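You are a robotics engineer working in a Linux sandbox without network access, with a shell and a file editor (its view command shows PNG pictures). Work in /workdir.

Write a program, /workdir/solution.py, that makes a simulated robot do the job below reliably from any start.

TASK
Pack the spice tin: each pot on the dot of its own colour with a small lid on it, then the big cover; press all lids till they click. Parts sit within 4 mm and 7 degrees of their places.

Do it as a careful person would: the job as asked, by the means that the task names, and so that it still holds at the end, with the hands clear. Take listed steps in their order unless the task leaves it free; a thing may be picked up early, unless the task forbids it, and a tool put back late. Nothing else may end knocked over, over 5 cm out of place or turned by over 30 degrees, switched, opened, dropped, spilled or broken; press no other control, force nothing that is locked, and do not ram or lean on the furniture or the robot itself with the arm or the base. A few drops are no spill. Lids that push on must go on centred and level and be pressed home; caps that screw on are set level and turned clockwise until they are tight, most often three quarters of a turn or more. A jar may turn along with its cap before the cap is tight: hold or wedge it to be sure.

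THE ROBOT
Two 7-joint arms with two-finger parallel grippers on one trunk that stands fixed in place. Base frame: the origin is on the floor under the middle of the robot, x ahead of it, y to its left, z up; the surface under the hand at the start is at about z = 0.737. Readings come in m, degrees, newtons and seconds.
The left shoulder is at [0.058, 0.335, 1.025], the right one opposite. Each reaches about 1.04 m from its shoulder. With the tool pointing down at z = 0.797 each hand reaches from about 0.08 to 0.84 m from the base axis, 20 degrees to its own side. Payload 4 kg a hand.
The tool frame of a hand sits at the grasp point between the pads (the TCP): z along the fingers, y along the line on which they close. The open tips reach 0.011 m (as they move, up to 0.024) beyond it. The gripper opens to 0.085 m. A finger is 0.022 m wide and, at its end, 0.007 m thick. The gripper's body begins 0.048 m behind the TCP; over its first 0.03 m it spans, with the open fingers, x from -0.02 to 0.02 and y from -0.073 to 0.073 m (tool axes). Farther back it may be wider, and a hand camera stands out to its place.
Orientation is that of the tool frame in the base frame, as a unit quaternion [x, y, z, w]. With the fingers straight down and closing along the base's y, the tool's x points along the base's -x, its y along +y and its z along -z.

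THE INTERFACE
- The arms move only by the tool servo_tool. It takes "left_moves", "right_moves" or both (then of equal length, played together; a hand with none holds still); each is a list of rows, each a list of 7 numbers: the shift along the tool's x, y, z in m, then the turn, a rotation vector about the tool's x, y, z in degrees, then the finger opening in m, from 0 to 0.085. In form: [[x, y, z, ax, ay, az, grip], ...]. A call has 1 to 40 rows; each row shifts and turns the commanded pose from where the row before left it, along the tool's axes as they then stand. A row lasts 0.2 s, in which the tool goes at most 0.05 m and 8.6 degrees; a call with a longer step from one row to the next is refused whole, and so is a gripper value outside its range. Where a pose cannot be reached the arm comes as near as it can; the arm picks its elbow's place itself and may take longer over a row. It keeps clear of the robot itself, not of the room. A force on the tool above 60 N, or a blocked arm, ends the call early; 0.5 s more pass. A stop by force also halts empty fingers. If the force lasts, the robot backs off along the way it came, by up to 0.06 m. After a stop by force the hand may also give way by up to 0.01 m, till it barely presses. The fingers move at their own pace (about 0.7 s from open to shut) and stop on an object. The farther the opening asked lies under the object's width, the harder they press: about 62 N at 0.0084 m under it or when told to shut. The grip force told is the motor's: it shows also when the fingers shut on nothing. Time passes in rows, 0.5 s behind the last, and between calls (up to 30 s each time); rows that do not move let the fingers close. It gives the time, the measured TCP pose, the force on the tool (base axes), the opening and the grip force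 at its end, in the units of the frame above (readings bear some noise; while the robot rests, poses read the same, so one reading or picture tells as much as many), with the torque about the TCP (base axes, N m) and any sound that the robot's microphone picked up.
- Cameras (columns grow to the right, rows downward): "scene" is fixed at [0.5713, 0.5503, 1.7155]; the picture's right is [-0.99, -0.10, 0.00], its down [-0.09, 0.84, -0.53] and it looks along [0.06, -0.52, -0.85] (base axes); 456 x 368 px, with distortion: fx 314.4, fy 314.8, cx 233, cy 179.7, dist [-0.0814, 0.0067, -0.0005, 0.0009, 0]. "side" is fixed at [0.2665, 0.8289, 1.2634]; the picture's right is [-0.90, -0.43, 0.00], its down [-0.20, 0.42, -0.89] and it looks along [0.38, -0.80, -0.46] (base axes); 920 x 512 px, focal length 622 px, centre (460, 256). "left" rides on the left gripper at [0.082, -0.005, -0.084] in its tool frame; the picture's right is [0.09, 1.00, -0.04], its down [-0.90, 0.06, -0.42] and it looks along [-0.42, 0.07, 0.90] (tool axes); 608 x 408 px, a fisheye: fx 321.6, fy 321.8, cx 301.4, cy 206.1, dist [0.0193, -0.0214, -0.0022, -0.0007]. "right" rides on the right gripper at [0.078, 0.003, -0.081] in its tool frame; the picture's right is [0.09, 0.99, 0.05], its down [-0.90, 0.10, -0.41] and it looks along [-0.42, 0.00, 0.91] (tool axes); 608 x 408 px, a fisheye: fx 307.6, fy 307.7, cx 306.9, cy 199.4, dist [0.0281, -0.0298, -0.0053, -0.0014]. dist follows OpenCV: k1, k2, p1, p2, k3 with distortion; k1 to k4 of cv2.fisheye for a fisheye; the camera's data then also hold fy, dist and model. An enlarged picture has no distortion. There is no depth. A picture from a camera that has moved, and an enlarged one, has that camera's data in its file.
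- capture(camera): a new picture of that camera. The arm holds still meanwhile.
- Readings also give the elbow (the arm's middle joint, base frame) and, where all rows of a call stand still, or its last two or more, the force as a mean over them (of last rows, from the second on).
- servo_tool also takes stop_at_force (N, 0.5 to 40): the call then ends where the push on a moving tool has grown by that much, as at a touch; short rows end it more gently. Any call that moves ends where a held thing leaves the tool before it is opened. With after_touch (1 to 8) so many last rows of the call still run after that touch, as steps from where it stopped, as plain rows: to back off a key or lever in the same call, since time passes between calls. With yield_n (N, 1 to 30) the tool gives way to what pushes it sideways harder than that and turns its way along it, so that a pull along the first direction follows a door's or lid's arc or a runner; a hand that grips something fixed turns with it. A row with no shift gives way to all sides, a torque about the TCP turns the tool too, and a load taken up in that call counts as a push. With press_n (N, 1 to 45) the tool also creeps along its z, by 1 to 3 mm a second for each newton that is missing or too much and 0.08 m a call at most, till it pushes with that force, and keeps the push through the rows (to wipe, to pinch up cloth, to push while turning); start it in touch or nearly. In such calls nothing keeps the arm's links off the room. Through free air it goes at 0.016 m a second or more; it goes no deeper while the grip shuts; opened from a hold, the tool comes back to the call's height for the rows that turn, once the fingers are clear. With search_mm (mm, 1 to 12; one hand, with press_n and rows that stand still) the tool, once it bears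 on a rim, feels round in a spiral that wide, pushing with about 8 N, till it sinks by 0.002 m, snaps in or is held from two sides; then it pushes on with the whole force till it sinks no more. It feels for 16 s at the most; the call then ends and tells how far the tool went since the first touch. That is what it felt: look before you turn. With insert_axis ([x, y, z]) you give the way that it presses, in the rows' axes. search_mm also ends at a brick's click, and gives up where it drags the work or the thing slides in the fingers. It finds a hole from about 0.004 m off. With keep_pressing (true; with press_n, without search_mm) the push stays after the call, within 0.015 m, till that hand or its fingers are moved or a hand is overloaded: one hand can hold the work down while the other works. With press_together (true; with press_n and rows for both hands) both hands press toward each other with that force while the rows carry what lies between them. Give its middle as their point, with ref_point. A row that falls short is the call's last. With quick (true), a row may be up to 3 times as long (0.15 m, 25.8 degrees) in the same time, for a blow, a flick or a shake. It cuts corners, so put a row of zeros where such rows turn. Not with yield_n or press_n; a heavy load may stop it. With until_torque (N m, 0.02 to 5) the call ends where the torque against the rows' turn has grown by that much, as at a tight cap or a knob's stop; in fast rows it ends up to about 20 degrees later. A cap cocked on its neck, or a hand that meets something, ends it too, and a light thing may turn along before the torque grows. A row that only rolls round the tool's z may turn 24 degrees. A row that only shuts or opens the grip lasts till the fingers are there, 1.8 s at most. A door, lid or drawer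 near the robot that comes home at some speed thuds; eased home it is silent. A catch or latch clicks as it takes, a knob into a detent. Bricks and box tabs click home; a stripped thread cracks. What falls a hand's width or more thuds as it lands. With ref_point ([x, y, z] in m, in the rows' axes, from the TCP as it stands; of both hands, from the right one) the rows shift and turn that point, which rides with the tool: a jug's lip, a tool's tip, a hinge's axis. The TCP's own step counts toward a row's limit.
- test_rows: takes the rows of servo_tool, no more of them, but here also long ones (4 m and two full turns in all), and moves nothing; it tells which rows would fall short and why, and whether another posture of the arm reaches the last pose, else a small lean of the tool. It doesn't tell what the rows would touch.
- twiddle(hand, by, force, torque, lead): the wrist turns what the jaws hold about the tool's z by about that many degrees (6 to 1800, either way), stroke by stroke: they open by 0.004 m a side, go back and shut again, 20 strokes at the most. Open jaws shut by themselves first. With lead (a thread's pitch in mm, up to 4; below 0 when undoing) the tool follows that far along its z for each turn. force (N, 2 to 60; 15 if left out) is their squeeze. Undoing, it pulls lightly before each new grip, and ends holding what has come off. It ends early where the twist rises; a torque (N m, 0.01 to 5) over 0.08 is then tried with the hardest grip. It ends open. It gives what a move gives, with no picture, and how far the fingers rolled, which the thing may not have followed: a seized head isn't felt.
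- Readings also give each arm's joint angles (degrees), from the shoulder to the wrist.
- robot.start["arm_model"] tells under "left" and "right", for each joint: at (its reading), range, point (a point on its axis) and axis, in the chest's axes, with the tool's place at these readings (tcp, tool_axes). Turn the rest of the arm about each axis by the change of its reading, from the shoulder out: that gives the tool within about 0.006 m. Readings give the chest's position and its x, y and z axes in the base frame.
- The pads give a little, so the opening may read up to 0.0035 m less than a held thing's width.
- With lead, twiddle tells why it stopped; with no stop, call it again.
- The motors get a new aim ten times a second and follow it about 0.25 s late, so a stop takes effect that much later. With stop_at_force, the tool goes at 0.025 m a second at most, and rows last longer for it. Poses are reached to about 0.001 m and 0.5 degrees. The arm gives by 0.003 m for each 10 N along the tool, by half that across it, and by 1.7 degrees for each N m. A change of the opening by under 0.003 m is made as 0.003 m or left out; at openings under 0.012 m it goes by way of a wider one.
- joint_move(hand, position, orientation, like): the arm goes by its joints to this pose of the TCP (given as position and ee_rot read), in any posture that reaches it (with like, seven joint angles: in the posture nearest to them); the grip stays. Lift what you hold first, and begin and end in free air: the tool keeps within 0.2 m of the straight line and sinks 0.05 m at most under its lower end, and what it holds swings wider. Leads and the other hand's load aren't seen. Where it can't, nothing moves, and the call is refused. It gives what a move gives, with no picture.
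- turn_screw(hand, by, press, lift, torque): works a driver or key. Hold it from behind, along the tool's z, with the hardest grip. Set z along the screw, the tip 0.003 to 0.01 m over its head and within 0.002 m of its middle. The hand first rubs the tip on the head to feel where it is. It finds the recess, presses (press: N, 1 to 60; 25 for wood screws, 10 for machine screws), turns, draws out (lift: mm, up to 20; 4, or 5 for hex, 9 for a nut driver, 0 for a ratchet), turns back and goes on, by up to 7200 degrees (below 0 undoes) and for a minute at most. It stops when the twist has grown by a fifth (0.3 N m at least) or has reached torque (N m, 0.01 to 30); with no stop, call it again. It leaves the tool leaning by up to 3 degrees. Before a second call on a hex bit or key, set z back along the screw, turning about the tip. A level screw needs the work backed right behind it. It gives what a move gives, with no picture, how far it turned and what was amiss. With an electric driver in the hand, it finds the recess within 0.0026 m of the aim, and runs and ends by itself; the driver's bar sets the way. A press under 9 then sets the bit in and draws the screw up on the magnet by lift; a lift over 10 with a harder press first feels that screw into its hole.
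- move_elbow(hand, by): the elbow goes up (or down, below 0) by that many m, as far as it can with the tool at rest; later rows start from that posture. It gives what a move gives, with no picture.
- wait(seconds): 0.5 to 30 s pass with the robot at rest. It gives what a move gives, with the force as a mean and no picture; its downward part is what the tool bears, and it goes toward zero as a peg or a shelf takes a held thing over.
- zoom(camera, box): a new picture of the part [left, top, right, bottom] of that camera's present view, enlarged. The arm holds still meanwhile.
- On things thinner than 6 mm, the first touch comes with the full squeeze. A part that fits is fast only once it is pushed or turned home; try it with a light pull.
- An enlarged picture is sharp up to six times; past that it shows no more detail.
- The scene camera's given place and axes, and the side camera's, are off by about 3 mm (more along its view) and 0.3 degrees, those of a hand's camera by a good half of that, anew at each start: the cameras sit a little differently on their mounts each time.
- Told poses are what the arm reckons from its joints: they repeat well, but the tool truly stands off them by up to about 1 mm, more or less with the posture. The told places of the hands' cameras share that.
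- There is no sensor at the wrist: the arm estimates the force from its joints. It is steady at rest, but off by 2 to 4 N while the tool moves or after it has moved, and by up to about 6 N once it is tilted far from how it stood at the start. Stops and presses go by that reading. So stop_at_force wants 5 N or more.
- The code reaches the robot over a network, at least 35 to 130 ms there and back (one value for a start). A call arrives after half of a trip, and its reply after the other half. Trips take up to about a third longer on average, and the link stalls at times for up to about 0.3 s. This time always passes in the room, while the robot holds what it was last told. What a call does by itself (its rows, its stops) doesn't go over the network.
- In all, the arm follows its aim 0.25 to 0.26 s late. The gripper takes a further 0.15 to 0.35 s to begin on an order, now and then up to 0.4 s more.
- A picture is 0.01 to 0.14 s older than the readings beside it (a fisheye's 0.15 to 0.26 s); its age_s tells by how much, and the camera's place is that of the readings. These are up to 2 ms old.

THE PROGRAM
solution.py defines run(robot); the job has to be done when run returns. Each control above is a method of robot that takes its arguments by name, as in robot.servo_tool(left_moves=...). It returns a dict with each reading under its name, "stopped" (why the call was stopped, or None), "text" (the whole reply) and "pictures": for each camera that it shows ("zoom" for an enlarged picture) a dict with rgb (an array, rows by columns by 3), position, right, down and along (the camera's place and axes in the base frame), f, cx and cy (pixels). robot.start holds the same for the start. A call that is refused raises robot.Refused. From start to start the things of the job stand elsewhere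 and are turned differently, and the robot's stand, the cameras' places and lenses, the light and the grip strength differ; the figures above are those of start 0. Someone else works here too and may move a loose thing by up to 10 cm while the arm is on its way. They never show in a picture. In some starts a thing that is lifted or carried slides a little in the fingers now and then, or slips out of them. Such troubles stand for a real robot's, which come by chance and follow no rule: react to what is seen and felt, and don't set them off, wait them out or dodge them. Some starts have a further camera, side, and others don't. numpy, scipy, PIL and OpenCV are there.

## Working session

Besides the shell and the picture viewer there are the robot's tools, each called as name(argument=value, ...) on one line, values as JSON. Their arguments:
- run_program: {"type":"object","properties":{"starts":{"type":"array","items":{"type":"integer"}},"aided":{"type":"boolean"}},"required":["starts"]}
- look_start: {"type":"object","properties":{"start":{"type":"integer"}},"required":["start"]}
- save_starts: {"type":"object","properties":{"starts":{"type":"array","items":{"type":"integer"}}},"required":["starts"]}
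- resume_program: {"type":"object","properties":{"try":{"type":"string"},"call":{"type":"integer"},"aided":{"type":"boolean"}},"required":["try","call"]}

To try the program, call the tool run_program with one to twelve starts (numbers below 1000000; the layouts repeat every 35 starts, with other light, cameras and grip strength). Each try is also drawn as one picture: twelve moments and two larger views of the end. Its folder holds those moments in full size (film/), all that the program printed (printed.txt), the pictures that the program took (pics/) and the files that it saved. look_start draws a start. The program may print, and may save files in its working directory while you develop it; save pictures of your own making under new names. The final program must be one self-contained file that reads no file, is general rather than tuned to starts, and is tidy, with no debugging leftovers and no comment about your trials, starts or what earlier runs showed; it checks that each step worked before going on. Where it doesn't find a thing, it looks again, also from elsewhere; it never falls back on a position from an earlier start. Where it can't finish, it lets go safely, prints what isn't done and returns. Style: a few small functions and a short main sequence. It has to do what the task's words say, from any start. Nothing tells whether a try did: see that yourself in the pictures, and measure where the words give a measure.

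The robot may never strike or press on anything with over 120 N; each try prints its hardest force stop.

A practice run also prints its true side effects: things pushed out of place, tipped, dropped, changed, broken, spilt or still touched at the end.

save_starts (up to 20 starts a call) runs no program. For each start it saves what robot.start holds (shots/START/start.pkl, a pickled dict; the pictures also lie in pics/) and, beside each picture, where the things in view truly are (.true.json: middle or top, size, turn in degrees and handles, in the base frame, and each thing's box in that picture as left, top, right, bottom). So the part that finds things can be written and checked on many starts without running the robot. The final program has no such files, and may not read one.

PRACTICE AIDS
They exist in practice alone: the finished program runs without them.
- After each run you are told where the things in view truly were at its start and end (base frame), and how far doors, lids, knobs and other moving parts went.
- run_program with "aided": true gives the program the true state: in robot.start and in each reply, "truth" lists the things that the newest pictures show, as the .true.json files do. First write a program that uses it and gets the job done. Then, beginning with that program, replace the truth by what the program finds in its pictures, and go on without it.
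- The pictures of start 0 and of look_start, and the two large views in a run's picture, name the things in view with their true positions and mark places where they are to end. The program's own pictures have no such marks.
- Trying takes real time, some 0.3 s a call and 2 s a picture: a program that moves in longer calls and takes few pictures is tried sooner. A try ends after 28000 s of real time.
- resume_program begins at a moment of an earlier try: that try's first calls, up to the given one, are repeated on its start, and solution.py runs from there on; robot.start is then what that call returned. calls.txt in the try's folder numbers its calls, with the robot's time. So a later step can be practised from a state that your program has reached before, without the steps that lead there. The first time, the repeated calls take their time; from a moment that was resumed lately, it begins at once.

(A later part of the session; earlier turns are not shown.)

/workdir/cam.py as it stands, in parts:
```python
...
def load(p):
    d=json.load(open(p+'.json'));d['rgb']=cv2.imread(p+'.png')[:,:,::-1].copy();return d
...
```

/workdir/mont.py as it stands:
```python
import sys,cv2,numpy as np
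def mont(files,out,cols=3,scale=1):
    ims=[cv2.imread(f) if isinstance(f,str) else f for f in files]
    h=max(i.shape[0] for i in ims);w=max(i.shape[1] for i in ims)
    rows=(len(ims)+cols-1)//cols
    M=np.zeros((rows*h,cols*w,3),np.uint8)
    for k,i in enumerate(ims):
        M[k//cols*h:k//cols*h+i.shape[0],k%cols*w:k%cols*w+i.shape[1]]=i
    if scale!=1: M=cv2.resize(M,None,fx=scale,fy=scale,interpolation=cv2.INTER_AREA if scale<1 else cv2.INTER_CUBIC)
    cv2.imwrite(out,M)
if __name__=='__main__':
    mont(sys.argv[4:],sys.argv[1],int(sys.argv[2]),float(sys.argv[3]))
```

run_program(starts=[15,9,20], aided=true)

```text
start 15: the program ran to its end; ended at 405 s after 310 calls; force stops 0; side effects: none; picture: runs/006_start15/film.png
truly, at the start (base frame, m): spice tin middle [0.709, -0.101, 0.772], turned -82.0 degrees; turmeric pot middle [0.743, 0.208, 0.763], turned 175.0 degrees; chilli pot middle [0.689, 0.312, 0.763], turned -5.0 degrees; coriander pot middle [0.673, 0.135, 0.763], turned -27.0 degrees; mustard pot middle [0.758, 0.138, 0.763], turned -124.0 degrees; salt pot middle [0.574, 0.11, 0.763], turned -97.0 degrees; cumin pot middle [0.562, 0.208, 0.763], turned 169.0 degrees; lentil pot middle [0.67, 0.233, 0.763], turned -71.0 degrees; pot lid middle [0.407, 0.179, 0.75], turned 125.0 degrees; pot lid middle [0.765, 0.285, 0.754], turned 117.0 degrees; pot lid middle [0.57, -0.3, 0.754], turned -103.0 degrees; pot lid middle [0.594, -0.373, 0.754], turned -169.0 degrees; pot lid middle [0.441, -0.353, 0.75], turned 51.0 degrees; pot lid middle [0.662, -0.299, 0.754], turned -94.0 degrees; pot lid middle [0.778, -0.268, 0.754], turned 24.0 degrees; tin cover middle [0.741, -0.423, 0.762], turned -54.0 degrees
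truly, at the end (base frame, m): spice tin middle [0.714, -0.101, 0.772], turned -83.0 degrees; turmeric pot middle [0.714, -0.102, 0.763], turned 153.0 degrees; chilli pot middle [0.773, -0.125, 0.763], turned -36.0 degrees; coriander pot middle [0.67, 0.136, 0.763], turned -27.0 degrees; mustard pot middle [0.706, -0.037, 0.763], turned -138.0 degrees; salt pot middle [0.654, -0.077, 0.763], turned -108.0 degrees; cumin pot middle [0.663, -0.14, 0.763], turned 145.0 degrees; lentil pot middle [0.722, -0.165, 0.763], turned -98.0 degrees; pot lid middle [0.714, -0.102, 0.789], turned 116.0 degrees; pot lid middle [0.773, -0.125, 0.789], turned 88.0 degrees; pot lid middle [0.706, -0.037, 0.789], turned -44.0 degrees; pot lid middle [0.663, -0.14, 0.789], turned -118.0 degrees; pot lid middle [0.764, -0.063, 0.755], turned 110.0 degrees; pot lid middle [0.654, -0.077, 0.789], turned -46.0 degrees; pot lid middle [0.722, -0.165, 0.789], turned 67.0 degrees; tin cover middle [0.714, -0.101, 0.816], turned -27.0 degrees
   6] []
r carry t=385.1 tip=[ 0.5599 -0.1565  0.8587] tilt=5 err=[0.6 0.3 0.7] 0.3 F=[-0.1, 1.9, -0.5] w=0.026 J=[24 35  8 90 -6 50  5] []
  INHAND [-0.7  0.8 19.3] tilt 0 w 0.026 [0.559, -0.156, 0.859]
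r  t=387.0 tip=[ 0.7115 -0.1022  0.8377] tilt=5 err=[ 0.8  0.5 -0.3] 0.3 F=[-0.8, 1.5, -2.1] w=0.026 J=[22 58  8 46 -7 71  3] []
  INHAND [-0.4  0.4 19.3] tilt 0 w 0.026 [0.711, -0.102, 0.838]
r press5 t=388.9 tip=[ 0.7112 -0.1027  0.8168] tilt=5 err=[ 0.5  0.1 38.8] 0.3 F=[-3.0, 2.1, 0.7] w=0.026 J=[22 59  7 48 -7 68  4] ['stopped in row 1 (right hand): the force on the tool changed by as much as was asked; the ']
  DEPTH 30.1
r press10 t=390.2 tip=[ 0.7112 -0.1027  0.8168] tilt=5 err=[ 0.5  0.1 38.8] 0.3 F=[-2.2, 2.1, 2.3] w=0.026 J=[22 59  7 48 -7 68  4] ['stopped in row 1 (right hand): the force on the tool changed by as much as was asked; the ']
  DEPTH 30.1
r press15 t=391.6 tip=[ 0.7115 -0.1026  0.8168] tilt=5 err=[ 0.7  0.1 38.8] 0.4 F=[-1.6, 1.5, -0.2] w=0.026 J=[22 59  7 49 -7 68  4] ['stopped in row 1 (right hand): the force on the tool changed by as much as was asked; the ']
  DEPTH 30.1
r press20 t=393.1 tip=[ 0.7117 -0.1024  0.8167] tilt=5 err=[ 0.9  0.3 38.7] 0.4 F=[-2.2, 1.3, 0.9] w=0.026 J=[22 59  7 49 -7 68  4] ['stopped in row 1 (right hand): the force on the tool changed by as much as was asked; the ']
  DEPTH 30.0
r press25 t=394.9 tip=[ 0.7118 -0.1022  0.8167] tilt=5 err=[ 0.9  0.5 38.7] 0.5 F=[-1.6, 1.3, 0.8] w=0.026 J=[22 59  7 49 -6 67  3] ['stopped in row 1 (right hand): the force on the tool changed by as much as was asked; the ']
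  DEPTH 30.0
r press30 t=396.8 tip=[ 0.7127 -0.1021  0.8168] tilt=5 err=[ 1.8  0.6 38.8] 0.5 F=[-1.3, 1.2, 1.6] w=0.026 J=[22 59  7 49 -6 67  3] ['stopped in row 1 (right hand): the force on the tool changed by as much as was asked; the ']
  DEPTH 30.1
r press40 t=399.1 tip=[ 0.7144 -0.1016  0.8153] tilt=5 err=[ 3.3  1.  37.3] 1.2 F=[-3.9, 0.5, 1.2] w=0.026 J=[21 58  6 50 -6 66  3] ['heard: snap', 'stopped in row 1 (right hand): the force on the tool changed by as much as was asked; the ']
  DEPTH 28.6
  COVERSNAP 40
r grip t=400.4 tip=[ 0.7154 -0.1014  0.8153] tilt=5 err=[1.  0.2 0. ] 0.0 F=[-1.7, 1.5, 0.3] w=0.05 J=[21 59  6 49 -6 66  3] []
r  t=401.6 tip=[ 0.7101 -0.103   0.8977] tilt=5 err=[-0.5 -0.2 -0.3] 0.3 F=[0.1, 1.0, -0.7] w=0.05 J=[21 56  7 40 -6 80  3] []
r park t=404.7 tip=[ 0.3595 -0.3801  0.9704] tilt=0 err=[-0.5 -0.2  0.4] 0.4 F=[-0.3, 1.5, 1.3] w=0.05 J=[  6   3  17 114  -1  63   3] []

start 9: the program ran to its end; ended at 388 s after 288 calls; force stops 0; side effects: none; picture: runs/006_start9/film.png
truly, at the start (base frame, m): spice tin middle [0.7, 0.043, 0.782], turned -177.0 degrees; turmeric pot middle [0.656, -0.246, 0.773], turned -34.0 degrees; chilli pot middle [0.578, -0.345, 0.773], turned 21.0 degrees; coriander pot middle [0.583, -0.226, 0.773], turned 137.0 degrees; mustard pot middle [0.752, -0.223, 0.773], turned 42.0 degrees; salt pot middle [0.657, -0.131, 0.773], turned -78.0 degrees; cumin pot middle [0.744, -0.323, 0.773], turned 97.0 degrees; lentil pot middle [0.659, -0.335, 0.773], turned -34.0 degrees; pot lid middle [0.417, 0.271, 0.76], turned 133.0 degrees; pot lid middle [0.735, -0.148, 0.765], turned -34.0 degrees; pot lid middle [0.583, 0.443, 0.765], turned -105.0 degrees; pot lid middle [0.573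, 0.351, 0.765], turned -172.0 degrees; pot lid middle [0.44, -0.243, 0.76], turned 146.0 degrees; pot lid middle [0.671, 0.426, 0.765], turned 111.0 degrees; pot lid middle [0.763, 0.413, 0.765], turned -128.0 degrees; tin cover middle [0.707, 0.281, 0.772], turned -77.0 degrees
truly, at the end (base frame, m): spice tin middle [0.7, 0.043, 0.782], turned -177.0 degrees; turmeric pot middle [0.7, 0.043, 0.773], turned -12.0 degrees; chilli pot middle [0.672, -0.012, 0.773], turned 51.0 degrees; coriander pot middle [0.732, -0.008, 0.773], turned 151.0 degrees; mustard pot middle [0.76, 0.047, 0.773], turned 61.0 degrees; salt pot middle [0.727, 0.097, 0.773], turned -62.0 degrees; cumin pot middle [0.744, -0.323, 0.773], turned 97.0 degrees; lentil pot middle [0.639, 0.04, 0.773], turned -2.0 degrees; pot lid middle [0.732, -0.008, 0.797], turned 84.0 degrees; pot lid middle [0.672, -0.012, 0.797], turned -21.0 degrees; pot lid middle [0.727, 0.097, 0.797], turned -168.0 degrees; pot lid middle [0.76, 0.047, 0.797], turned 132.0 degrees; pot lid middle [0.7, 0.043, 0.797], turned 163.0 degrees; pot lid middle [0.707, -0.263, 0.766], turned -137.0 degrees; pot lid middle [0.639, 0.04, 0.797], turned 179.0 degrees; tin cover middle [0.7, 0.043, 0.822], turned -97.0 degrees
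 -1.1] 0.3 F=[0.6, 0.3, 2.3] w=0.0283 J=[ 24  54 -16  50  14  72  -7] []
  SEATED [ 0.2  1.2 23. ] 0 [0.7, 0.043, 0.782]
r park t=364.9 tip=[ 0.3596 -0.3792  0.9701] tilt=0 err=[-0.4  0.9  0.1] 0.3 F=[0.5, -0.5, 2.3] w=0.0283 J=[-13   3  -4 114   0  63   0] []
l over t=368.0 tip=[0.6662 0.2846 0.8492] tilt=5 err=[-0.9  0.4 -0.8] 0.4 F=[-1.1, -0.7, 0.2] w=0.0504 J=[ 9 45  9 71 -8 59  6] []
l close t=369.5 tip=[0.7061 0.2809 0.8031] tilt=5 err=[-0.8 -0.   0.1] 0.4 F=[0.7, -0.4, -0.7] w=0.0499 J=[ 8 54  8 63 -8 59  6] []
l down t=371.1 tip=[0.7074 0.2813 0.7727] tilt=5 err=[0.4 0.3 0.7] 0.1 F=[0.6, -1.0, 0.1] w=0.0504 J=[ 8 56  8 64 -8 56  6] []
l grip t=372.5 tip=[0.7076 0.2814 0.7721] tilt=5 err=[ 0.5  0.3 -0.1] 0.1 F=[0.7, -0.9, 0.1] w=0.0245 J=[ 8 56  8 64 -8 56  6] []
  INHAND [-0.6 -0.4 18.9] tilt 0 w 0.0245 [0.707, 0.281, 0.772]
l lift t=373.6 tip=[0.7061 0.2812 0.8493] tilt=5 err=[-0.8  0.2 -0.7] 0.2 F=[0.0, -0.6, -2.6] w=0.0245 J=[ 8 51  9 60 -8 65  5] []
l carry t=375.5 tip=[0.5543 0.1106 0.8703] tilt=5 err=[-0.2  1.1  0.3] 0.2 F=[0.0, 0.6, -1.5] w=0.0245 J=[27 35  5 86 -4 54  4] []
  INHAND [ 0.  -0.6 18.7] tilt 0 w 0.0245 [0.554, 0.11, 0.871]
l  t=377.6 tip=[0.6998 0.0429 0.8503] tilt=5 err=[-0.3 -0.1  0.3] 0.1 F=[1.3, 0.2, -2.8] w=0.0245 J=[26 60  5 41 -5 75  2] []
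  INHAND [-0.7 -0.3 19.7] tilt 0 w 0.0245 [0.699, 0.043, 0.851]
l press5 t=379.7 tip=[0.7    0.043  0.8233] tilt=5 err=[-0.1  0.  33.3] 0.1 F=[0.8, -0.3, -1.9] w=0.0245 J=[26 61  5 43 -5 71  3] ['stopped in row 2 (left hand): the force on the tool changed by as much as was asked; the c']
  DEPTH 29.0
l press10 t=380.9 tip=[0.7003 0.0431 0.823 ] tilt=5 err=[ 0.2  0.1 33. ] 0.2 F=[0.3, 0.2, -0.1] w=0.0245 J=[26 61  5 43 -5 71  3] ['stopped in row 1 (left hand): the force on the tool changed by as much as was asked; the c']
  DEPTH 28.7
l press15 t=382.4 tip=[0.7004 0.043  0.8217] tilt=5 err=[ 0.3  0.  31.7] 0.2 F=[1.0, -0.4, -1.7] w=0.0245 J=[26 61  5 43 -5 71  2] ['heard: snap', 'stopped in row 1 (left hand): the force on the tool changed by as much as was asked; the c']
  DEPTH 27.4
  COVERSNAP 15
l grip t=383.8 tip=[0.7004 0.0429 0.8227] tilt=5 err=[ 0.  -0.1  1. ] 0.0 F=[0.9, -0.5, -1.6] w=0.0497 J=[26 61  5 43 -5 71  2] []
l  t=384.9 tip=[0.7002 0.0436 0.9096] tilt=5 err=[ 0.1  0.6 -0.4] 0.2 F=[0.2, 0.6, -0.9] w=0.0497 J=[25 58  5 32 -4 84  2] []
l park t=388.4 tip=[0.3591 0.3799 0.9702] tilt=0 err=[-1.   0.1  0.2] 0.5 F=[1.1, -0.5, -1.3] w=0.0497 J=[  6   3  17 114  -1  63   3] []

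start 20: the program ran to its end; ended at 379 s after 285 calls; force stops 0; side effects: none; picture: runs/006_start20/film.png
truly, at the start (base frame, m): spice tin middle [0.709, -0.025, 0.77], turned -19.0 degrees; turmeric pot middle [0.66, 0.175, 0.76], turned -111.0 degrees; chilli pot middle [0.858, 0.278, 0.76], turned -89.0 degrees; coriander pot middle [0.655, 0.296, 0.76], turned -92.0 degrees; mustard pot middle [0.851, 0.129, 0.76], turned -53.0 degrees; salt pot middle [0.77, 0.371, 0.76], turned 172.0 degrees; cumin pot middle [0.777, 0.281, 0.76], turned 135.0 degrees; lentil pot middle [0.765, 0.191, 0.76], turned 167.0 degrees; pot lid middle [0.689, 0.371, 0.75], turned -11.0 degrees; pot lid middle [0.863, 0.36, 0.75], turned -17.0 degrees; pot lid middle [0.588, -0.247, 0.75], turned -179.0 degrees; pot lid middle [0.605, -0.336, 0.75], turned 157.0 degrees; pot lid middle [0.434, -0.367, 0.746], turned -115.0 degrees; pot lid middle [0.655, -0.212, 0.75], turned -146.0 degrees; pot lid middle [0.764, -0.194, 0.75], turned 38.0 degrees; tin cover middle [0.767, -0.361, 0.759], turned -153.0 degrees
truly, at the end (base frame, m): spice tin middle [0.717, -0.028, 0.77], turned -19.0 degrees; turmeric pot middle [0.717, -0.029, 0.76], turned -125.0 degrees; chilli pot middle [0.768, 0.016, 0.76], turned -108.0 degrees; coriander pot middle [0.704, 0.038, 0.76], turned -113.0 degrees; mustard pot middle [0.854, 0.129, 0.76], turned -53.0 degrees; salt pot middle [0.667, -0.072, 0.76], turned 135.0 degrees; cumin pot middle [0.729, -0.094, 0.76], turned 106.0 degrees; lentil pot middle [0.779, -0.051, 0.76], turned 151.0 degrees; pot lid middle [0.717, -0.029, 0.787], turned -43.0 degrees; pot lid middle [0.866, 0.36, 0.75], turned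 -16.0 degrees; pot lid middle [0.768, 0.016, 0.787], turned -154.0 degrees; pot lid middle [0.729, -0.094, 0.787], turned -150.0 degrees; pot lid middle [0.704, 0.038, 0.787], turned -49.0 degrees; pot lid middle [0.667, -0.072, 0.787], turned -106.0 degrees; pot lid middle [0.779, -0.051, 0.787], turned 85.0 degrees; tin cover middle [0.717, -0.028, 0.815], turned -126.0 degrees
0.3 F=[0.2, 2.0, -1.4] w=0.0273 J=[  0  66   9  45 -10  65   5] ['stops so far: 4']
  INHAND [ 0.6  0.3 21.1] tilt 0 w 0.0273 [0.767, -0.36, 0.759]
r lift t=361.4 tip=[ 0.768  -0.3602  0.8336] tilt=5 err=[ 1.   0.7 -0.4] 0.3 F=[1.6, 0.0, 0.5] w=0.0273 J=[ 0 62 10 39 -9 75  4] ['stops so far: 4']
r carry t=364.0 tip=[ 0.572  -0.0965  0.8533] tilt=5 err=[ 0.2  0.1 -0.7] 0.4 F=[-0.3, 1.9, -0.9] w=0.0273 J=[27 40  5 82 -4 54  3] ['stops so far: 4']
  INHAND [ 1.1  0.  22.7] tilt 0 w 0.0273 [0.573, -0.096, 0.855]
r  t=365.8 tip=[ 0.7178 -0.028   0.8346] tilt=5 err=[1.8 1.3 0.6] 0.2 F=[0.2, 0.5, -0.4] w=0.0273 J=[26 65  5 31 -5 79  2] ['stops so far: 4']
  INHAND [ 0.2 -0.  22.4] tilt 0 w 0.0273 [0.718, -0.028, 0.836]
r press5 t=367.5 tip=[ 0.7167 -0.0286  0.8148] tilt=5 err=[ 0.7  0.8 40.8] 0.2 F=[-1.0, 2.4, -1.3] w=0.0273 J=[26 66  5 33 -5 76  2] ['stops so far: 4', 'stopped in row 1 (right hand): the force on the tool changed by as much as was asked; the ']
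  DEPTH 32.5
r press10 t=368.7 tip=[ 0.7171 -0.0284  0.8147] tilt=5 err=[ 1.1  1.  40.7] 0.2 F=[-1.2, 1.1, 1.3] w=0.0273 J=[26 66  5 33 -5 76  2] ['stops so far: 4', 'stopped in row 1 (right hand): the force on the tool changed by as much as was asked; the ']
  DEPTH 32.4
r press15 t=370.2 tip=[ 0.7171 -0.0283  0.8147] tilt=5 err=[ 1.1  1.  40.7] 0.2 F=[0.3, 0.0, 0.6] w=0.0273 J=[26 66  5 33 -5 76  2] ['stops so far: 4', 'stopped in row 1 (right hand): the force on the tool changed by as much as was asked; the ']
  DEPTH 32.4
r press20 t=371.8 tip=[ 0.7173 -0.0282  0.8149] tilt=5 err=[ 1.2  1.2 40.9] 0.2 F=[0.5, 1.9, 1.4] w=0.0273 J=[26 66  5 33 -5 76  2] ['stops so far: 4', 'stopped in row 2 (right hand): the force on the tool changed by as much as was asked; the ']
  DEPTH 32.6
r press25 t=373.6 tip=[ 0.7175 -0.0285  0.8135] tilt=5 err=[ 1.4  0.7 39.5] 0.5 F=[1.6, 2.4, 1.4] w=0.0273 J=[26 65  4 34 -5 75  2] ['heard: snap', 'stops so far: 4', 'stopped in row 2 (right hand): the force on the tool changed by as much as was asked; the ']
  DEPTH 31.2
  COVERSNAP 25
r grip t=374.9 tip=[ 0.7169 -0.0289  0.8137] tilt=5 err=[-0.6 -0.2  0.2] 0.5 F=[0.9, 1.6, 0.0] w=0.0499 J=[26 66  5 34 -4 76  2] ['stops so far: 4']
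r  t=376.1 tip=[ 0.7156 -0.0293  0.8936] tilt=5 err=[-0.4  0.4 -0.4] 0.7 F=[0.7, 1.9, -0.6] w=0.0499 J=[26 65  5 21 -4 90  2] ['stops so far: 4']
r park t=379.5 tip=[ 0.3595 -0.3804  0.9734] tilt=0 err=[-0.5 -0.3  3.4] 0.4 F=[1.3, 1.1, 1.2] w=0.0499 J=[  6   3  16 114  -1  64   2] ['stops so far: 4']
```

```bash
cd /workdir; ls runs/006_start15; for s in 15 9 20; do echo "## $s"; grep -E "=====|SNAP|LOST|MOVED|SEATED|reach|thud|block|60 N" runs/006_start$s/printed.txt | cut -c1-330; done; sed -n '/===== 2/,/===== 3/p' runs/006_start15/printed.txt | cut -c1-170 | tail -36
```

```text
calls.txt
film
film.png
log.pkl
pics
printed.txt
solution.py
## 15
===== 0 turmeric pot
  SNAP 15
  SEATED [ 0.  0. 25.] 0 [0.709, -0.101, 0.772]
===== 1 chilli pot
  SNAP 25
  SEATED [-1.   1.5 25. ] 0 [0.71, -0.102, 0.772]
===== 2 coriander pot
  NOSNAP
  SEATED [-92.  198.8  25. ] 0 [0.71, -0.102, 0.772]
===== 3 mustard pot
  SNAP 25
  SEATED [ 0.9 -0.7 25. ] 0 [0.71, -0.102, 0.772]
===== 4 salt pot
  SNAP 25
  SEATED [-0.  -1.5 25. ] 0 [0.71, -0.102, 0.772]
===== 5 cumin pot
  SNAP 40
  SEATED [ 0.  -0.8 25. ] 0 [0.71, -0.102, 0.772]
===== 6 lentil pot
  SNAP 25
  SEATED [ 0.1  0.7 25. ] 0 [0.71, -0.103, 0.772]
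  COVERSNAP 40
## 9
===== 0 turmeric pot
  SNAP 10
  SEATED [-1.  1. 23.] 0 [0.7, 0.043, 0.782]
===== 1 chilli pot
  SNAP 10
  SEATED [-0.2  0.6 23. ] 0 [0.7, 0.043, 0.782]
===== 2 coriander pot
  SNAP 15
  SEATED [-1.4  0.4 23. ] 0 [0.7, 0.043, 0.782]
===== 3 mustard pot
  SNAP 10
  SEATED [-1.2  0.8 23. ] 0 [0.7, 0.043, 0.782]
===== 4 salt pot
  SNAP 10
  SEATED [-0.8 -0.6 23. ] 0 [0.7, 0.043, 0.782]
===== 5 cumin pot
  MOVED late pot lid [0.421 0.02  0.76 ] {'name': 'pot lid', 'centre': [0.417, 0.073, 0.76], 'size': [0.055, 0.055, 0.021], 'yaw': 59.0, 'tilt': 0, 'foot_top_z': [0.75, 0.771]}
  LOST pot lid [ 0.67907426 -0.32474584  0.84972011] [('cumin pot', [0.744, -0.323, 0.773], 0), ('lentil pot', [0.659, -0.335, 0.773], 0), ('pot lid', [0.71, -0.268, 0.766], 156)]
  LOST2 pot lid [ 0.67907426 -0.32474584  0.84972011] [('cumin pot', [0.744, -0.323, 0.773], 0), ('lentil pot', [0.659, -0.335, 0.773], 0), ('pot lid', [0.707, -0.263, 0.766], 150)]
===== 6 lentil pot
  SNAP 15
  SEATED [ 0.2  1.2 23. ] 0 [0.7, 0.043, 0.782]
  COVERSNAP 15
## 20
===== 0 turmeric pot
  SNAP 15
  SEATED [-1.  0. 26.] 0 [0.71, -0.025, 0.77]
===== 1 chilli pot
l press40 t=91.7 tip=[0.8643 0.2787 0.7867] tilt=17 err=[ 6.1  0.5 20.6] 1.4 F=[-2.3, -1.6, 0.8] w=0.0148 J=[ 3 69 -4 33  4 58 -1] ['heard: snap', 'stops so far: 1', 'stopped in row 1 (left hand): the arm was blocked; the commanded pose is now the measured ']
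  SNAP 40
  SEATED [-1.2  1.2 26. ] 0 [0.71, -0.025, 0.77]
===== 2 coriander pot
  SNAP 25
  SEATED [-1.2 -1.1 26. ] 0 [0.711, -0.025, 0.77]
===== 3 mustard pot
r close t=166.9 tip=[0.847  0.3454 0.8324] tilt=90 err=[-16.  -14.6  58.4] 0.2 F=[1.7, 2.1, -2.6] w=0.0359 J=[ 41 103  25   3 -22 -15  -3] ['right hand out of reach, approached as far as the arm can: row 2 (row 2: joint 4 at its en', 'stops so far: 1']
r down t=168.2 tip=[0.8469 0.3447 0.8305] tilt=90 err=[-16.1 -15.3  80.8] 0.2 F=[0.2, 2.4, -2.2] w=0.0359 J=[ 41 104  24   2 -22 -15  -2] ['right hand out of reach, approached as far as the arm can: row 1 (row 1: joint 4 at its en', 'stops so far: 1']
r lift t=170.6 tip=[0.8468 0.3447 0.8305] tilt=90 err=[-16.2 -15.3  -3.5] 0.2 F=[0.2, 2.5, -2.2] w=0.0 J=[ 41 104  24   2 -22 -15  -2] ['right hand out of reach, approached as far as the arm can: row 1 (row 1: joint 4 at its en', 'stops so far: 1']
  LOST pot lid [0.84680052 0.34466671 0.83045867] [('salt pot', [0.77, 0.371, 0.76], 0), ('cumin pot', [0.777, 0.281, 0.76], 0), ('pot lid', [0.863, 0.36, 0.75], 0)]
  LOST2 pot lid [0.84680052 0.34466671 0.83045867] [('salt pot', [0.77, 0.371, 0.76], 0), ('cumin pot', [0.777, 0.281, 0.76], 0), ('pot lid', [0.863, 0.36, 0.75], 0)]
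===== 4 salt pot
l press40 t=221.3 tip=[0.7755 0.3718 0.7864] tilt=5 err=[ 5.3  0.8 20.4] 0.9 F=[-1.2, -1.4, 3.2] w=0.0148 J=[-4 65 -2 41  2 68  0] ['heard: snap', 'stops so far: 2', 'stopped in row 1 (left hand): the arm was blocked; the commanded pose is now the measured ']
  SNAP 40
  SEATED [ 0.4  1.7 26. ] 0 [0.712, -0.026, 0.77]
===== 5 cumin pot
l press40 t=278.9 tip=[0.7838 0.281  0.7866] tilt=16 err=[ 6.8  0.  20.5] 1.4 F=[-2.4, -1.2, 1.5] w=0.0148 J=[ 2 57 -4 61  4 45 -2] ['heard: snap', 'stops so far: 3', 'stopped in row 1 (left hand): the arm was blocked; the commanded pose is now the measured ']
  SNAP 40
  SEATED [-1.   1.8 26. ] 0 [0.714, -0.028, 0.77]
===== 6 lentil pot
l press40 t=335.8 tip=[0.7713 0.189  0.7858] tilt=20 err=[ 5.1 -1.  19.7] 1.0 F=[-1.7, -1.8, 1.5] w=0.0148 J=[ 8 55 -6 68  8 36 -4] ['heard: snap', 'stops so far: 4', 'stopped in row 1 (left hand): the arm was blocked; the commanded pose is now the measured ']
  SNAP 40
  SEATED [-2.4  0.2 26. ] 0 [0.717, -0.029, 0.77]
  COVERSNAP 25
r grip t=123.9 tip=[ 0.4203 -0.0509  0.7493] tilt=5 err=[-0.1  0.   0. ] 0.0 F=[-0.1, 0.1, 1.6] w=0.0359 J=[ 27  40 -15 110  21  27 -19] []
r  t=125.3 tip=[ 0.4194 -0.0505  0.8385] tilt=5 err=[-0.6  0.4  0.5] 0.3 F=[0.6, 0.9, -0.4] w=0.0359 J=[ 23  31 -21 105  16  41 -14] []
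r park t=128.5 tip=[ 0.3612 -0.3786  0.9711] tilt=0 err=[1.2 1.4 1.1] 0.4 F=[-1.9, 1.2, 0.4] w=0.0359 J=[-13   3  -4 113   0  63   1] []
l over t=132.0 tip=[ 0.3939 -0.0211  0.8398] tilt=19 err=[1.2 0.6 1.9] 0.3 F=[1.1, 2.3, 0.6] w=0.0359 J=[ 40  26  -8 115  11  21  -9] []
l close t=134.0 tip=[ 0.4208 -0.0501  0.774 ] tilt=19 err=[ 0.8 -0.2  1.1] 0.2 F=[0.7, 2.2, -0.5] w=0.0359 J=[ 43  38  -5 111  12  14 -11] []
l down t=135.0 tip=[ 0.42   -0.0499  0.7498] tilt=19 err=[0.1 0.1 0.5] 0.2 F=[-0.5, 2.6, 0.9] w=0.0359 J=[ 43  40  -4 112  13   9 -11] []
l grip t=136.4 tip=[ 0.4202 -0.0502  0.7502] tilt=19 err=[ 0.2 -0.1  0.7] 0.2 F=[-0.5, 2.6, 0.9] w=0.0144 J=[ 43  40  -4 112  13   9 -11] []
  INHAND [ 0.5 -0.7 10.8] tilt 0 w 0.0144 [0.42, -0.051, 0.75]
l lift t=138.4 tip=[ 0.4202 -0.0502  0.8372] tilt=19 err=[ 0.2 -0.1 -0.8] 0.3 F=[-0.2, 1.6, -1.2] w=0.0144 J=[ 40  30  -9 108  11  23  -9] []
l carry t=140.6 tip=[0.6107 0.1556 0.838 ] tilt=19 err=[-0.5  0.4 -0. ] 0.2 F=[0.8, 1.8, 0.7] w=0.0144 J=[15 35 -4 97  5 29 -4] []
  INHAND [ 0.5 -0.5 11. ] tilt 0 w 0.0144 [0.611, 0.155, 0.838]
l close t=142.6 tip=[0.6717 0.1353 0.8039] tilt=19 err=[-0.8  0.1 -0.1] 0.2 F=[0.9, 2.3, -1.2] w=0.0144 J=[15 45 -4 85  5 32 -3] []
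  INHAND [ 0.4 -0.2 11.1] tilt 0 w 0.0144 [0.672, 0.135, 0.803]
l press5 t=144.2 tip=[0.6721 0.1353 0.7907] tilt=19 err=[-0.4  0.1 21.7] 0.2 F=[1.5, 2.3, 0.2] w=0.0144 J=[15 46 -4 85  5 30 -3] ['stopped in row 1 (left hand): the force
  DEPTH 17.8
l press10 t=145.4 tip=[0.6725 0.135  0.7906] tilt=19 err=[-0.1 -0.1 21.6] 0.1 F=[0.5, 2.2, 1.0] w=0.0144 J=[15 46 -4 86  5 30 -3] ['stopped in row 1 (left hand): the forc
  DEPTH 17.7
l press15 t=146.7 tip=[0.6729 0.1349 0.7904] tilt=19 err=[ 0.3 -0.2 21.4] 0.2 F=[-0.7, 2.1, 1.5] w=0.0144 J=[15 46 -4 86  5 30 -3] ['stopped in row 1 (left hand): the for
  DEPTH 17.5
l press25 t=148.4 tip=[0.6732 0.1349 0.7903] tilt=19 err=[ 0.4 -0.2 21.3] 0.5 F=[0.0, 1.5, 3.2] w=0.0144 J=[15 46 -4 86  5 29 -3] ['stopped in row 1 (left hand): the forc
  DEPTH 17.5
l press40 t=149.8 tip=[0.6736 0.1347 0.7901] tilt=19 err=[ 0.7 -0.3 21.1] 0.8 F=[-8.5, 5.3, 30.7] w=0.0144 J=[15 46 -4 86  5 29 -3] []
  DEPTH 17.3
  NOSNAP
l lift pot t=151.2 tip=[0.6733 0.1353 0.8511] tilt=19 err=[  0.1   0.3 -21.8] 1.2 F=[1.0, 1.2, -0.7] w=0.0144 J=[15 42 -4 80  4 40 -3] []
  INHAND [-0.1 -0.4 11.9] tilt 2 w 0.0144 [0.673, 0.135, 0.851]
  POT [0.67, 0.136, 0.763] 0
l carry pot t=152.8 tip=[ 0.6258 -0.0464  0.8738] tilt=19 err=[-1.  -0.1  0.9] 0.6 F=[0.1, 2.4, 0.1] w=0.0144 J=[29 44 -8 71  7 46 -4] []
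  INHAND [ 0.2 -1.8 11.2] tilt 1 w 0.0144 [0.625, -0.048, 0.873]
l over seat t=154.6 tip=[ 0.7608 -0.063   0.873 ] tilt=19 err=[-1.1 -0.3 -0. ] 0.4 F=[0.5, 1.8, 0.1] w=0.0144 J=[28 66 -6 25  6 70 -1] []
  INHAND [ 0.7 -0.8 12. ] tilt 0 w 0.0144 [0.761, -0.064, 0.873]
l seat t=159.5 tip=[ 0.7608 -0.0626  0.7687] tilt=19 err=[-1.   0.1  0.7] 0.2 F=[0.4, 0.9, -0.5] w=0.0144 J=[28 70 -6 34  6 57 -2] []
l grip t=160.7 tip=[ 0.7608 -0.0626  0.7687] tilt=19 err=[-0.7  0.1  0.5] 0.2 F=[0.4, 0.9, -0.5] w=0.0276 J=[28 70 -6 34  6 57 -2] []
l  t=163.1 tip=[ 0.6525 -0.0635  0.8577] tilt=19 err=[ 0.7 -0.5 -0.2] 0.4 F=[0.2, 1.5, -0.3] w=0.0276 J=[30 50 -7 63  6 49 -3] []
  SEATED [-92.  198.8  25. ] 0 [0.71, -0.102, 0.772]
===== 3 mustard pot
```

```bash
cd /workdir; sed -n '/===== 3/,/===== 4/p' runs/006_start20/printed.txt | cut -c1-260 | head -14; for s in 15 9 20; do echo "## $s"; grep -E "=====|INHAND" runs/006_start$s/printed.txt | sed -E 's/ w .*//; s/INHAND//; s/tilt //; s/ +/ /g' | tr '\n' ' ' | sed 's/=====/\n/g'; done
```

```text
===== 3 mustard pot
l park t=160.1 tip=[0.3615 0.3806 0.9709] tilt=0 err=[1.6 0.6 0.9] 0.4 F=[-1.3, -1.1, -0.4] w=0.0281 J=[ -5   3   5 113   0  64   1] ['stops so far: 1']
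r over t=165.4 tip=[0.8338 0.3318 0.8315] tilt=90 err=[-1.9  1.  -2.5] 0.1 F=[1.3, 2.7, -0.9] w=0.0359 J=[ 46  94  26  26 -13 -29 -15] ['stops so far: 1']
r close t=166.9 tip=[0.847  0.3454 0.8324] tilt=90 err=[-16.  -14.6  58.4] 0.2 F=[1.7, 2.1, -2.6] w=0.0359 J=[ 41 103  25   3 -22 -15  -3] ['right hand out of reach, approached as far as the arm can: row 2 (row 2: joint 4 at its en', 'stops so far: 1']
r down t=168.2 tip=[0.8469 0.3447 0.8305] tilt=90 err=[-16.1 -15.3  80.8] 0.2 F=[0.2, 2.4, -2.2] w=0.0359 J=[ 41 104  24   2 -22 -15  -2] ['right hand out of reach, approached as far as the arm can: row 1 (row 1: joint 4 at its en', 'stops so far: 1']
r grip t=169.6 tip=[0.8469 0.3446 0.8304] tilt=90 err=[ 0.  -0.1 -0.1] 0.0 F=[0.2, 2.5, -2.4] w=0.0 J=[ 41 104  24   2 -22 -15  -2] ['stops so far: 1']
  INHAND [ 22.2   2.  -68.4] tilt 0 w 0.0 [0.863, 0.36, 0.75]
r lift t=170.6 tip=[0.8468 0.3447 0.8305] tilt=90 err=[-16.2 -15.3  -3.5] 0.2 F=[0.2, 2.5, -2.2] w=0.0 J=[ 41 104  24   2 -22 -15  -2] ['right hand out of reach, approached as far as the arm can: row 1 (row 1: joint 4 at its en', 'stops so far: 1']
  LOST pot lid [0.84680052 0.34466671 0.83045867] [('salt pot', [0.77, 0.371, 0.76], 0), ('cumin pot', [0.777, 0.281, 0.76], 0), ('pot lid', [0.863, 0.36, 0.75], 0)]
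  LOST2 pot lid [0.84680052 0.34466671 0.83045867] [('salt pot', [0.77, 0.371, 0.76], 0), ('cumin pot', [0.777, 0.281, 0.76], 0), ('pot lid', [0.863, 0.36, 0.75], 0)]
l  t=175.3 tip=[0.3617 0.3814 0.9721] tilt=0 err=[0.3 0.8 1.2] 0.3 F=[-1.5, -1.3, -0.4] w=0.0499 J=[ -5   3   5 113   0  64   2] ['stops so far: 1']
l park t=176.1 tip=[0.3609 0.3808 0.9705] tilt=0 err=[0.8 0.8 0.5] 0.5 F=[-1.5, -0.5, -0.8] w=0.0499 J=[ -5   3   5 114   0  63   2] ['stops so far: 1']
r  t=177.1 tip=[0.8462 0.346  0.8713] tilt=90 err=[-0.5  1.3  2.4] 0.4 F=[0.0, 3.2, 0.9] w=0.0499 J=[ 44  94  26  19 -12 -21 -15] ['stops so far: 1']
r park t=182.6 tip=[ 0.3616 -0.38    0.9707] tilt=0 err=[ 1.5 -0.1  0.7] 0.4 F=[-0.4, 1.9, -0.5] w=0.0499 J=[ -7   3   3 114  -1  63   2] ['stops so far: 1']
## 15

 0 turmeric pot  [ 0.1 -0.1 11.8] 0  [ 0.6 -1. 11.1] 0  [ 0.7 -0.9 11.5] 0  [ 0.4 -0.9 12.5] 0  [ 0.1 -0.1 11.9] 0  [ 0.4 -0.5 11.7] 0 
 1 chilli pot  [ 0.2 -0.8 11.1] 0  [ 1.2 -0.5 11.2] 0  [ 1.1 -0.4 11.9] 1  [ 1.2 -0.3 12. ] 1  [ 0.6 -1.1 11.3] 1  [ 0.8 -0.6 12.5] 1 
 2 coriander pot  [ 0.6 -0.3 11.8] 0  [ 0.3 0.1 12.2] 0  [ 0.5 -0.7 10.8] 0  [ 0.5 -0.5 11. ] 0  [ 0.4 -0.2 11.1] 0  [-0.1 -0.4 11.9] 2  [ 0.2 -1.8 11.2] 1  [ 0.7 -0.8 12. ] 0 
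 3 mustard pot  [-0.1 0.7 11.3] 0  [-0.3 0.6 11.9] 0  [ 1.6 -0.6 11.8] 0  [ 1.3 -0.6 12.2] 1  [ 1.5 -0.5 12.5] 1  [ 1.4 -1.1 10.3] 1  [ 1.2 -0.5 12.3] 0  [ 1.1 -0.9 12.3] 0 
 4 salt pot  [-0.1 0.5 12.3] 0  [-0.2 -0. 12.8] 0  [ 0.1 0.1 11.9] 0  [ 0.4 -0. 12.6] 0  [ 0.1 -0.3 12.1] 0  [ 0.3 -0.4 12. ] 0  [ 0.2 -1.1 12.6] 0  [ 0.4 -0.4 12.1] 0 
 5 cumin pot  [ 0.8 0.2 11.1] 0  [ 0.6 0.2 11.3] 0  [ 0. -0.4 10.5] 0  [-0.4 -0.4 11.5] 0  [-0.5 -0.5 10.5] 0  [-0.6 0. 11.8] 1  [-0.4 -0.5 11.6] 1  [ 0.4 -0.9 10.9] 1 
 6 lentil pot  [ 0.9 0.7 11.5] 0  [ 0.6 0.8 12.1] 0  [-0.2 -1. 11.5] 0  [-0.9 0.1 11.3] 0  [-0.1 -0.2 11.1] 0  [ 0.2 -1. 12.2] 1  [-0.4 -1.6 12.1] 1  [-0.3 -0.9 12. ] 1  [ 0.1 1.2 20.1] 0  [-0.7 0.8 19.3] 0  [-0.4 0.4 19.3] 0 ## 9

 0 turmeric pot  [ 0.3 1.5 10.2] 0  [ 0.5 2.1 10.1] 0  [-0. 2.1 10.3] 0  [ 0.1 1.5 10.9] 0  [0.2 2. 9.6] 0  [ 0.4 1.5 10. ] 0 
 1 chilli pot  [ 1.1 1.8 10. ] 0  [ 1.8 1.6 11.1] 0  [ 1.7 1.8 10.4] 0  [ 2.3 1.3 10.8] 0  [ 1.7 1.2 11.2] 1  [ 1.8 1.5 10.4] 0 
 2 coriander pot  [ 0.8 -0.4 11.4] 0  [-0.5 -0.4 11.2] 0  [ 1.2 1.8 10.6] 0  [ 0.6 1.5 11.4] 0  [ 0.3 1.8 10.9] 0  [ 0.6 2. 11. ] 0  [ 1.4 2. 11.7] 1  [ 1. 1.3 10.2] 1 
 3 mustard pot  [ 0.4 -0.7 10.3] 0  [ 0.2 -0.5 10.1] 1  [ 0.9 2. 10.2] 0  [ 0.4 2.6 10.5] 0  [ 0.6 2.4 10.2] 0  [1. 1.9 9.8] 0  [ 1.3 2.6 10.9] 0  [ 0.6 1.1 10.4] 0 
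 4 salt pot  [ 1.5 -0.5 10.2] 0  [ 1. -0.4 10.4] 0  [ 0.5 1.7 10.3] 0  [ 0.7 1.9 10.1] 0  [-0.1 1.7 10.5] 0  [ 1.5 1.8 10.6] 0  [0.9 1.5 9.8] 0  [ 1.3 1.3 10.9] 0 
 5 cumin pot  [ 2.1 -1. 10.7] 0  [ 1.4 -1. 10.9] 0  [-1.1 1.7 10.8] 0 
 6 lentil pot  [ 0.3 -0.3 10.4] 0  [-0.5 -0.2 10.6] 0  [-0.3 2.1 10.6] 0  [-0.8 1.6 11.1] 1  [-1. 2.3 10.1] 0  [-0.3 1.9 11. ] 1  [-0.7 1.5 10.9] 1  [-0.2 1.6 12.5] 1  [-0.6 -0.4 18.9] 0  [ 0. -0.6 18.7] 0  [-0.7 -0.3 19.7] 0 ## 20

 0 turmeric pot  [ 0.5 0.2 12. ] 0  [ 0.8 0.3 12.8] 0  [ 0.6 -0.1 12. ] 0  [ 0.5 0.2 12.3] 0  [ 0.2 -0.4 11.8] 0  [ 0.2 0. 12.6] 0 
 1 chilli pot  [ 0.5 0.3 11.9] 0  [ 0.5 0.2 11.6] 0  [ 0.9 0.5 11.8] 0  [ 0.8 0.5 12.3] 1  [ 0.6 0.3 12.5] 1  [ 0.3 0.2 12.8] 2 
 2 coriander pot  [ 0.3 0.6 12.4] 0  [-0.6 -0.2 12.3] 0  [-0.2 0.4 12.2] 0  [-0.4 0.4 12.2] 0  [-0. 0.3 12.1] 0  [ 0.1 0.6 12.1] 0  [ 0.1 0.7 11.9] 0  [ 0.3 0.2 12.4] 0 
 3 mustard pot  [ 22.2 2. -68.4] 0 
 4 salt pot  [-0.3 0.5 11.9] 0  [-0.4 0.2 12. ] 0  [-0.3 0.7 12.2] 0  [ 0.1 0.2 12.3] 0  [-0.9 0.2 11.4] 0  [-0.3 0.6 12.3] 1  [-1.8 0.6 12.5] 1  [-1.2 0.3 13.4] 1 
 5 cumin pot  [-0.2 0.2 11.7] 0  [ 0.1 -0.5 11.3] 0  [-0.4 -0.3 12. ] 0  [ 0.6 0.4 11.8] 0  [-0.3 0.5 11.8] 0  [-0.4 -0.1 12.8] 1  [-0.7 0.8 12.2] 2  [-0.6 0.5 13. ] 1 
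 6 lentil pot  [ 0.4 0.5 12.4] 0  [-0.3 0.3 12.4] 0  [-0.4 0.1 12.7] 0  [ 0.3 0.1 12.9] 0  [ 0.2 0.5 12.5] 0  [-0.4 0.6 13.4] 1  [-0. 1.1 13.5] 1  [-0.5 0.7 13.4] 1  [ 0.6 0.3 21.1] 0  [ 1.1 0. 22.7] 0  [ 0.2 -0. 22.4] 0 
```

```bash
cd /workdir; sed -n '/===== 5/,/===== 6/p' runs/006_start9/printed.txt | cut -c1-220 | tail -22; cat > logs.py <<'E'
import pickle,cv2,numpy as np
def loadlog(d):
    L=pickle.load(open(d+'/log.pkl','rb'))
    for e in L: e['pic']['rgb']=cv2.imdecode(e['pic']['rgb'],1)
    return L
def tagged(e,i=''):
    im=e['pic']['rgb'][:,:,::-1].copy();cv2.putText(im,f"{i} {e['arm'][0]} {e['tag']}",(40,20),0,0.6,(0,255,255),2);return im
E
python3 -c "
from logs import *
from mont import mont
L=loadlog('runs/006_start9')
k=[i for i,e in enumerate(L) if e['tag']=='lost'][0]
mont([tagged(L[i],i) for i in list(range(12))+[k-4,k-3,k,k+1]],'v/a.png',4,0.8)
"
```

```text
  INHAND [ 1.4 -1.  10.9] tilt 0 w 0.0132 [0.421, 0.02, 0.773]
l set t=279.7 tip=[0.4199 0.0216 0.7597] tilt=5 err=[-0.1  0.1  9.7] 0.3 F=[0.5, 0.0, -0.1] w=0.0132 J=[ 37  40  -5 106   7  30  -5] ['stopped in row 1 (left hand): the force on the tool changed by as much as was asked; 
l grip t=280.9 tip=[0.4199 0.0216 0.7596] tilt=5 err=[ 0.   0.  -0.1] 0.0 F=[0.7, -0.2, -0.7] w=0.0365 J=[ 37  40  -5 106   7  30  -5] []
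l  t=282.8 tip=[0.4197 0.0207 0.8491] tilt=5 err=[-0.3 -0.8 -0.9] 0.3 F=[0.1, -1.8, -0.6] w=0.036 J=[ 35  30  -7 101   5  44  -4] []
l park t=285.5 tip=[0.3613 0.3803 0.9701] tilt=0 err=[1.2 0.3 0.1] 0.4 F=[0.2, -1.0, -1.7] w=0.0365 J=[  2   3  13 114  -1  63   2] []
r over t=288.9 tip=[ 0.3918 -0.0071  0.8505] tilt=7 err=[ 0.3 -0.3  0.5] 0.2 F=[-1.6, 1.4, 2.1] w=0.036 J=[ 30  29 -20 106  15  40 -13] []
r close t=290.1 tip=[0.422  0.0202 0.7828] tilt=7 err=[ 1.   0.2 -0.2] 0.1 F=[-0.5, -0.7, 2.3] w=0.036 J=[ 33  40 -16 102  18  34 -15] []
  MOVED late pot lid [0.421 0.02  0.76 ] {'name': 'pot lid', 'centre': [0.417, 0.073, 0.76], 'size': [0.055, 0.055, 0.021], 'yaw': 59.0, 'tilt': 0, 'foot_top_z': [0.75, 0.771]}
r  t=292.0 tip=[0.421  0.0211 0.8494] tilt=7 err=[ 0.   1.1 -0.6] 0.1 F=[2.2, -0.3, 2.0] w=0.036 J=[ 32  33 -19  98  15  44 -13] []
r close t=293.5 tip=[0.4167 0.0735 0.7828] tilt=7 err=[-0.4  0.5 -0.2] 0.3 F=[0.2, 0.9, 2.8] w=0.036 J=[ 38  43 -17  94  19  38 -15] []
r down t=294.4 tip=[0.417  0.0739 0.7598] tilt=7 err=[-0.1  0.9 -0.3] 0.3 F=[0.7, 0.8, 1.7] w=0.036 J=[ 39  45 -16  95  20  35 -16] []
r grip t=295.6 tip=[0.417  0.0737 0.7602] tilt=7 err=[-0.   0.4  0.2] 0.3 F=[0.8, 0.1, 4.5] w=0.0132 J=[ 39  45 -15  95  19  35 -16] []
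  INHAND [-1.1  1.7 10.8] tilt 0 w 0.0132 [0.415, 0.074, 0.76]
r lift t=296.8 tip=[0.4167 0.0728 0.8505] tilt=7 err=[-0.4 -0.2  0.5] 0.3 F=[0.6, -0.5, 1.2] w=0.0132 J=[ 36  37 -20  91  17  48 -14] []
r carry t=299.8 tip=[ 0.6791 -0.3247  0.8497] tilt=7 err=[ 0.2 -0.7 -0.3] 0.4 F=[0.4, -0.6, 1.3] w=0.0 J=[-4 46 -8 71  6 56 -4] ['stopped in row 12 (right hand): the held thing left the tool; the commanded pose is now th
  LOST pot lid [ 0.67907426 -0.32474584  0.84972011] [('cumin pot', [0.744, -0.323, 0.773], 0), ('lentil pot', [0.659, -0.335, 0.773], 0), ('pot lid', [0.71, -0.268, 0.766], 156)]
  LOST2 pot lid [ 0.67907426 -0.32474584  0.84972011] [('cumin pot', [0.744, -0.323, 0.773], 0), ('lentil pot', [0.659, -0.335, 0.773], 0), ('pot lid', [0.707, -0.263, 0.766], 150)]
l  t=303.9 tip=[0.3623 0.38   0.9695] tilt=0 err=[ 0.9 -0.4 -0.6] 0.5 F=[-0.2, -0.4, -1.1] w=0.0504 J=[  3   3  13 114  -1  63   2] []
l park t=304.6 tip=[0.361  0.3794 0.9697] tilt=0 err=[ 0.9 -0.7 -0.3] 0.5 F=[0.6, -0.3, -1.1] w=0.0504 J=[  3   3  13 114  -1  63   2] []
r  t=305.9 tip=[ 0.6788 -0.3239  0.885 ] tilt=7 err=[-0.2  0.8  0. ] 0.3 F=[-0.4, 1.1, 3.2] w=0.0499 J=[-4 43 -8 69  6 61 -3] []
r park t=309.1 tip=[ 0.3605 -0.3798  0.97  ] tilt=0 err=[0.5 0.2 0. ] 0.2 F=[0.3, 0.5, 1.1] w=0.0499 J=[-15   3  -6 113   0  63   1] []
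===== 6 lentil pot
```

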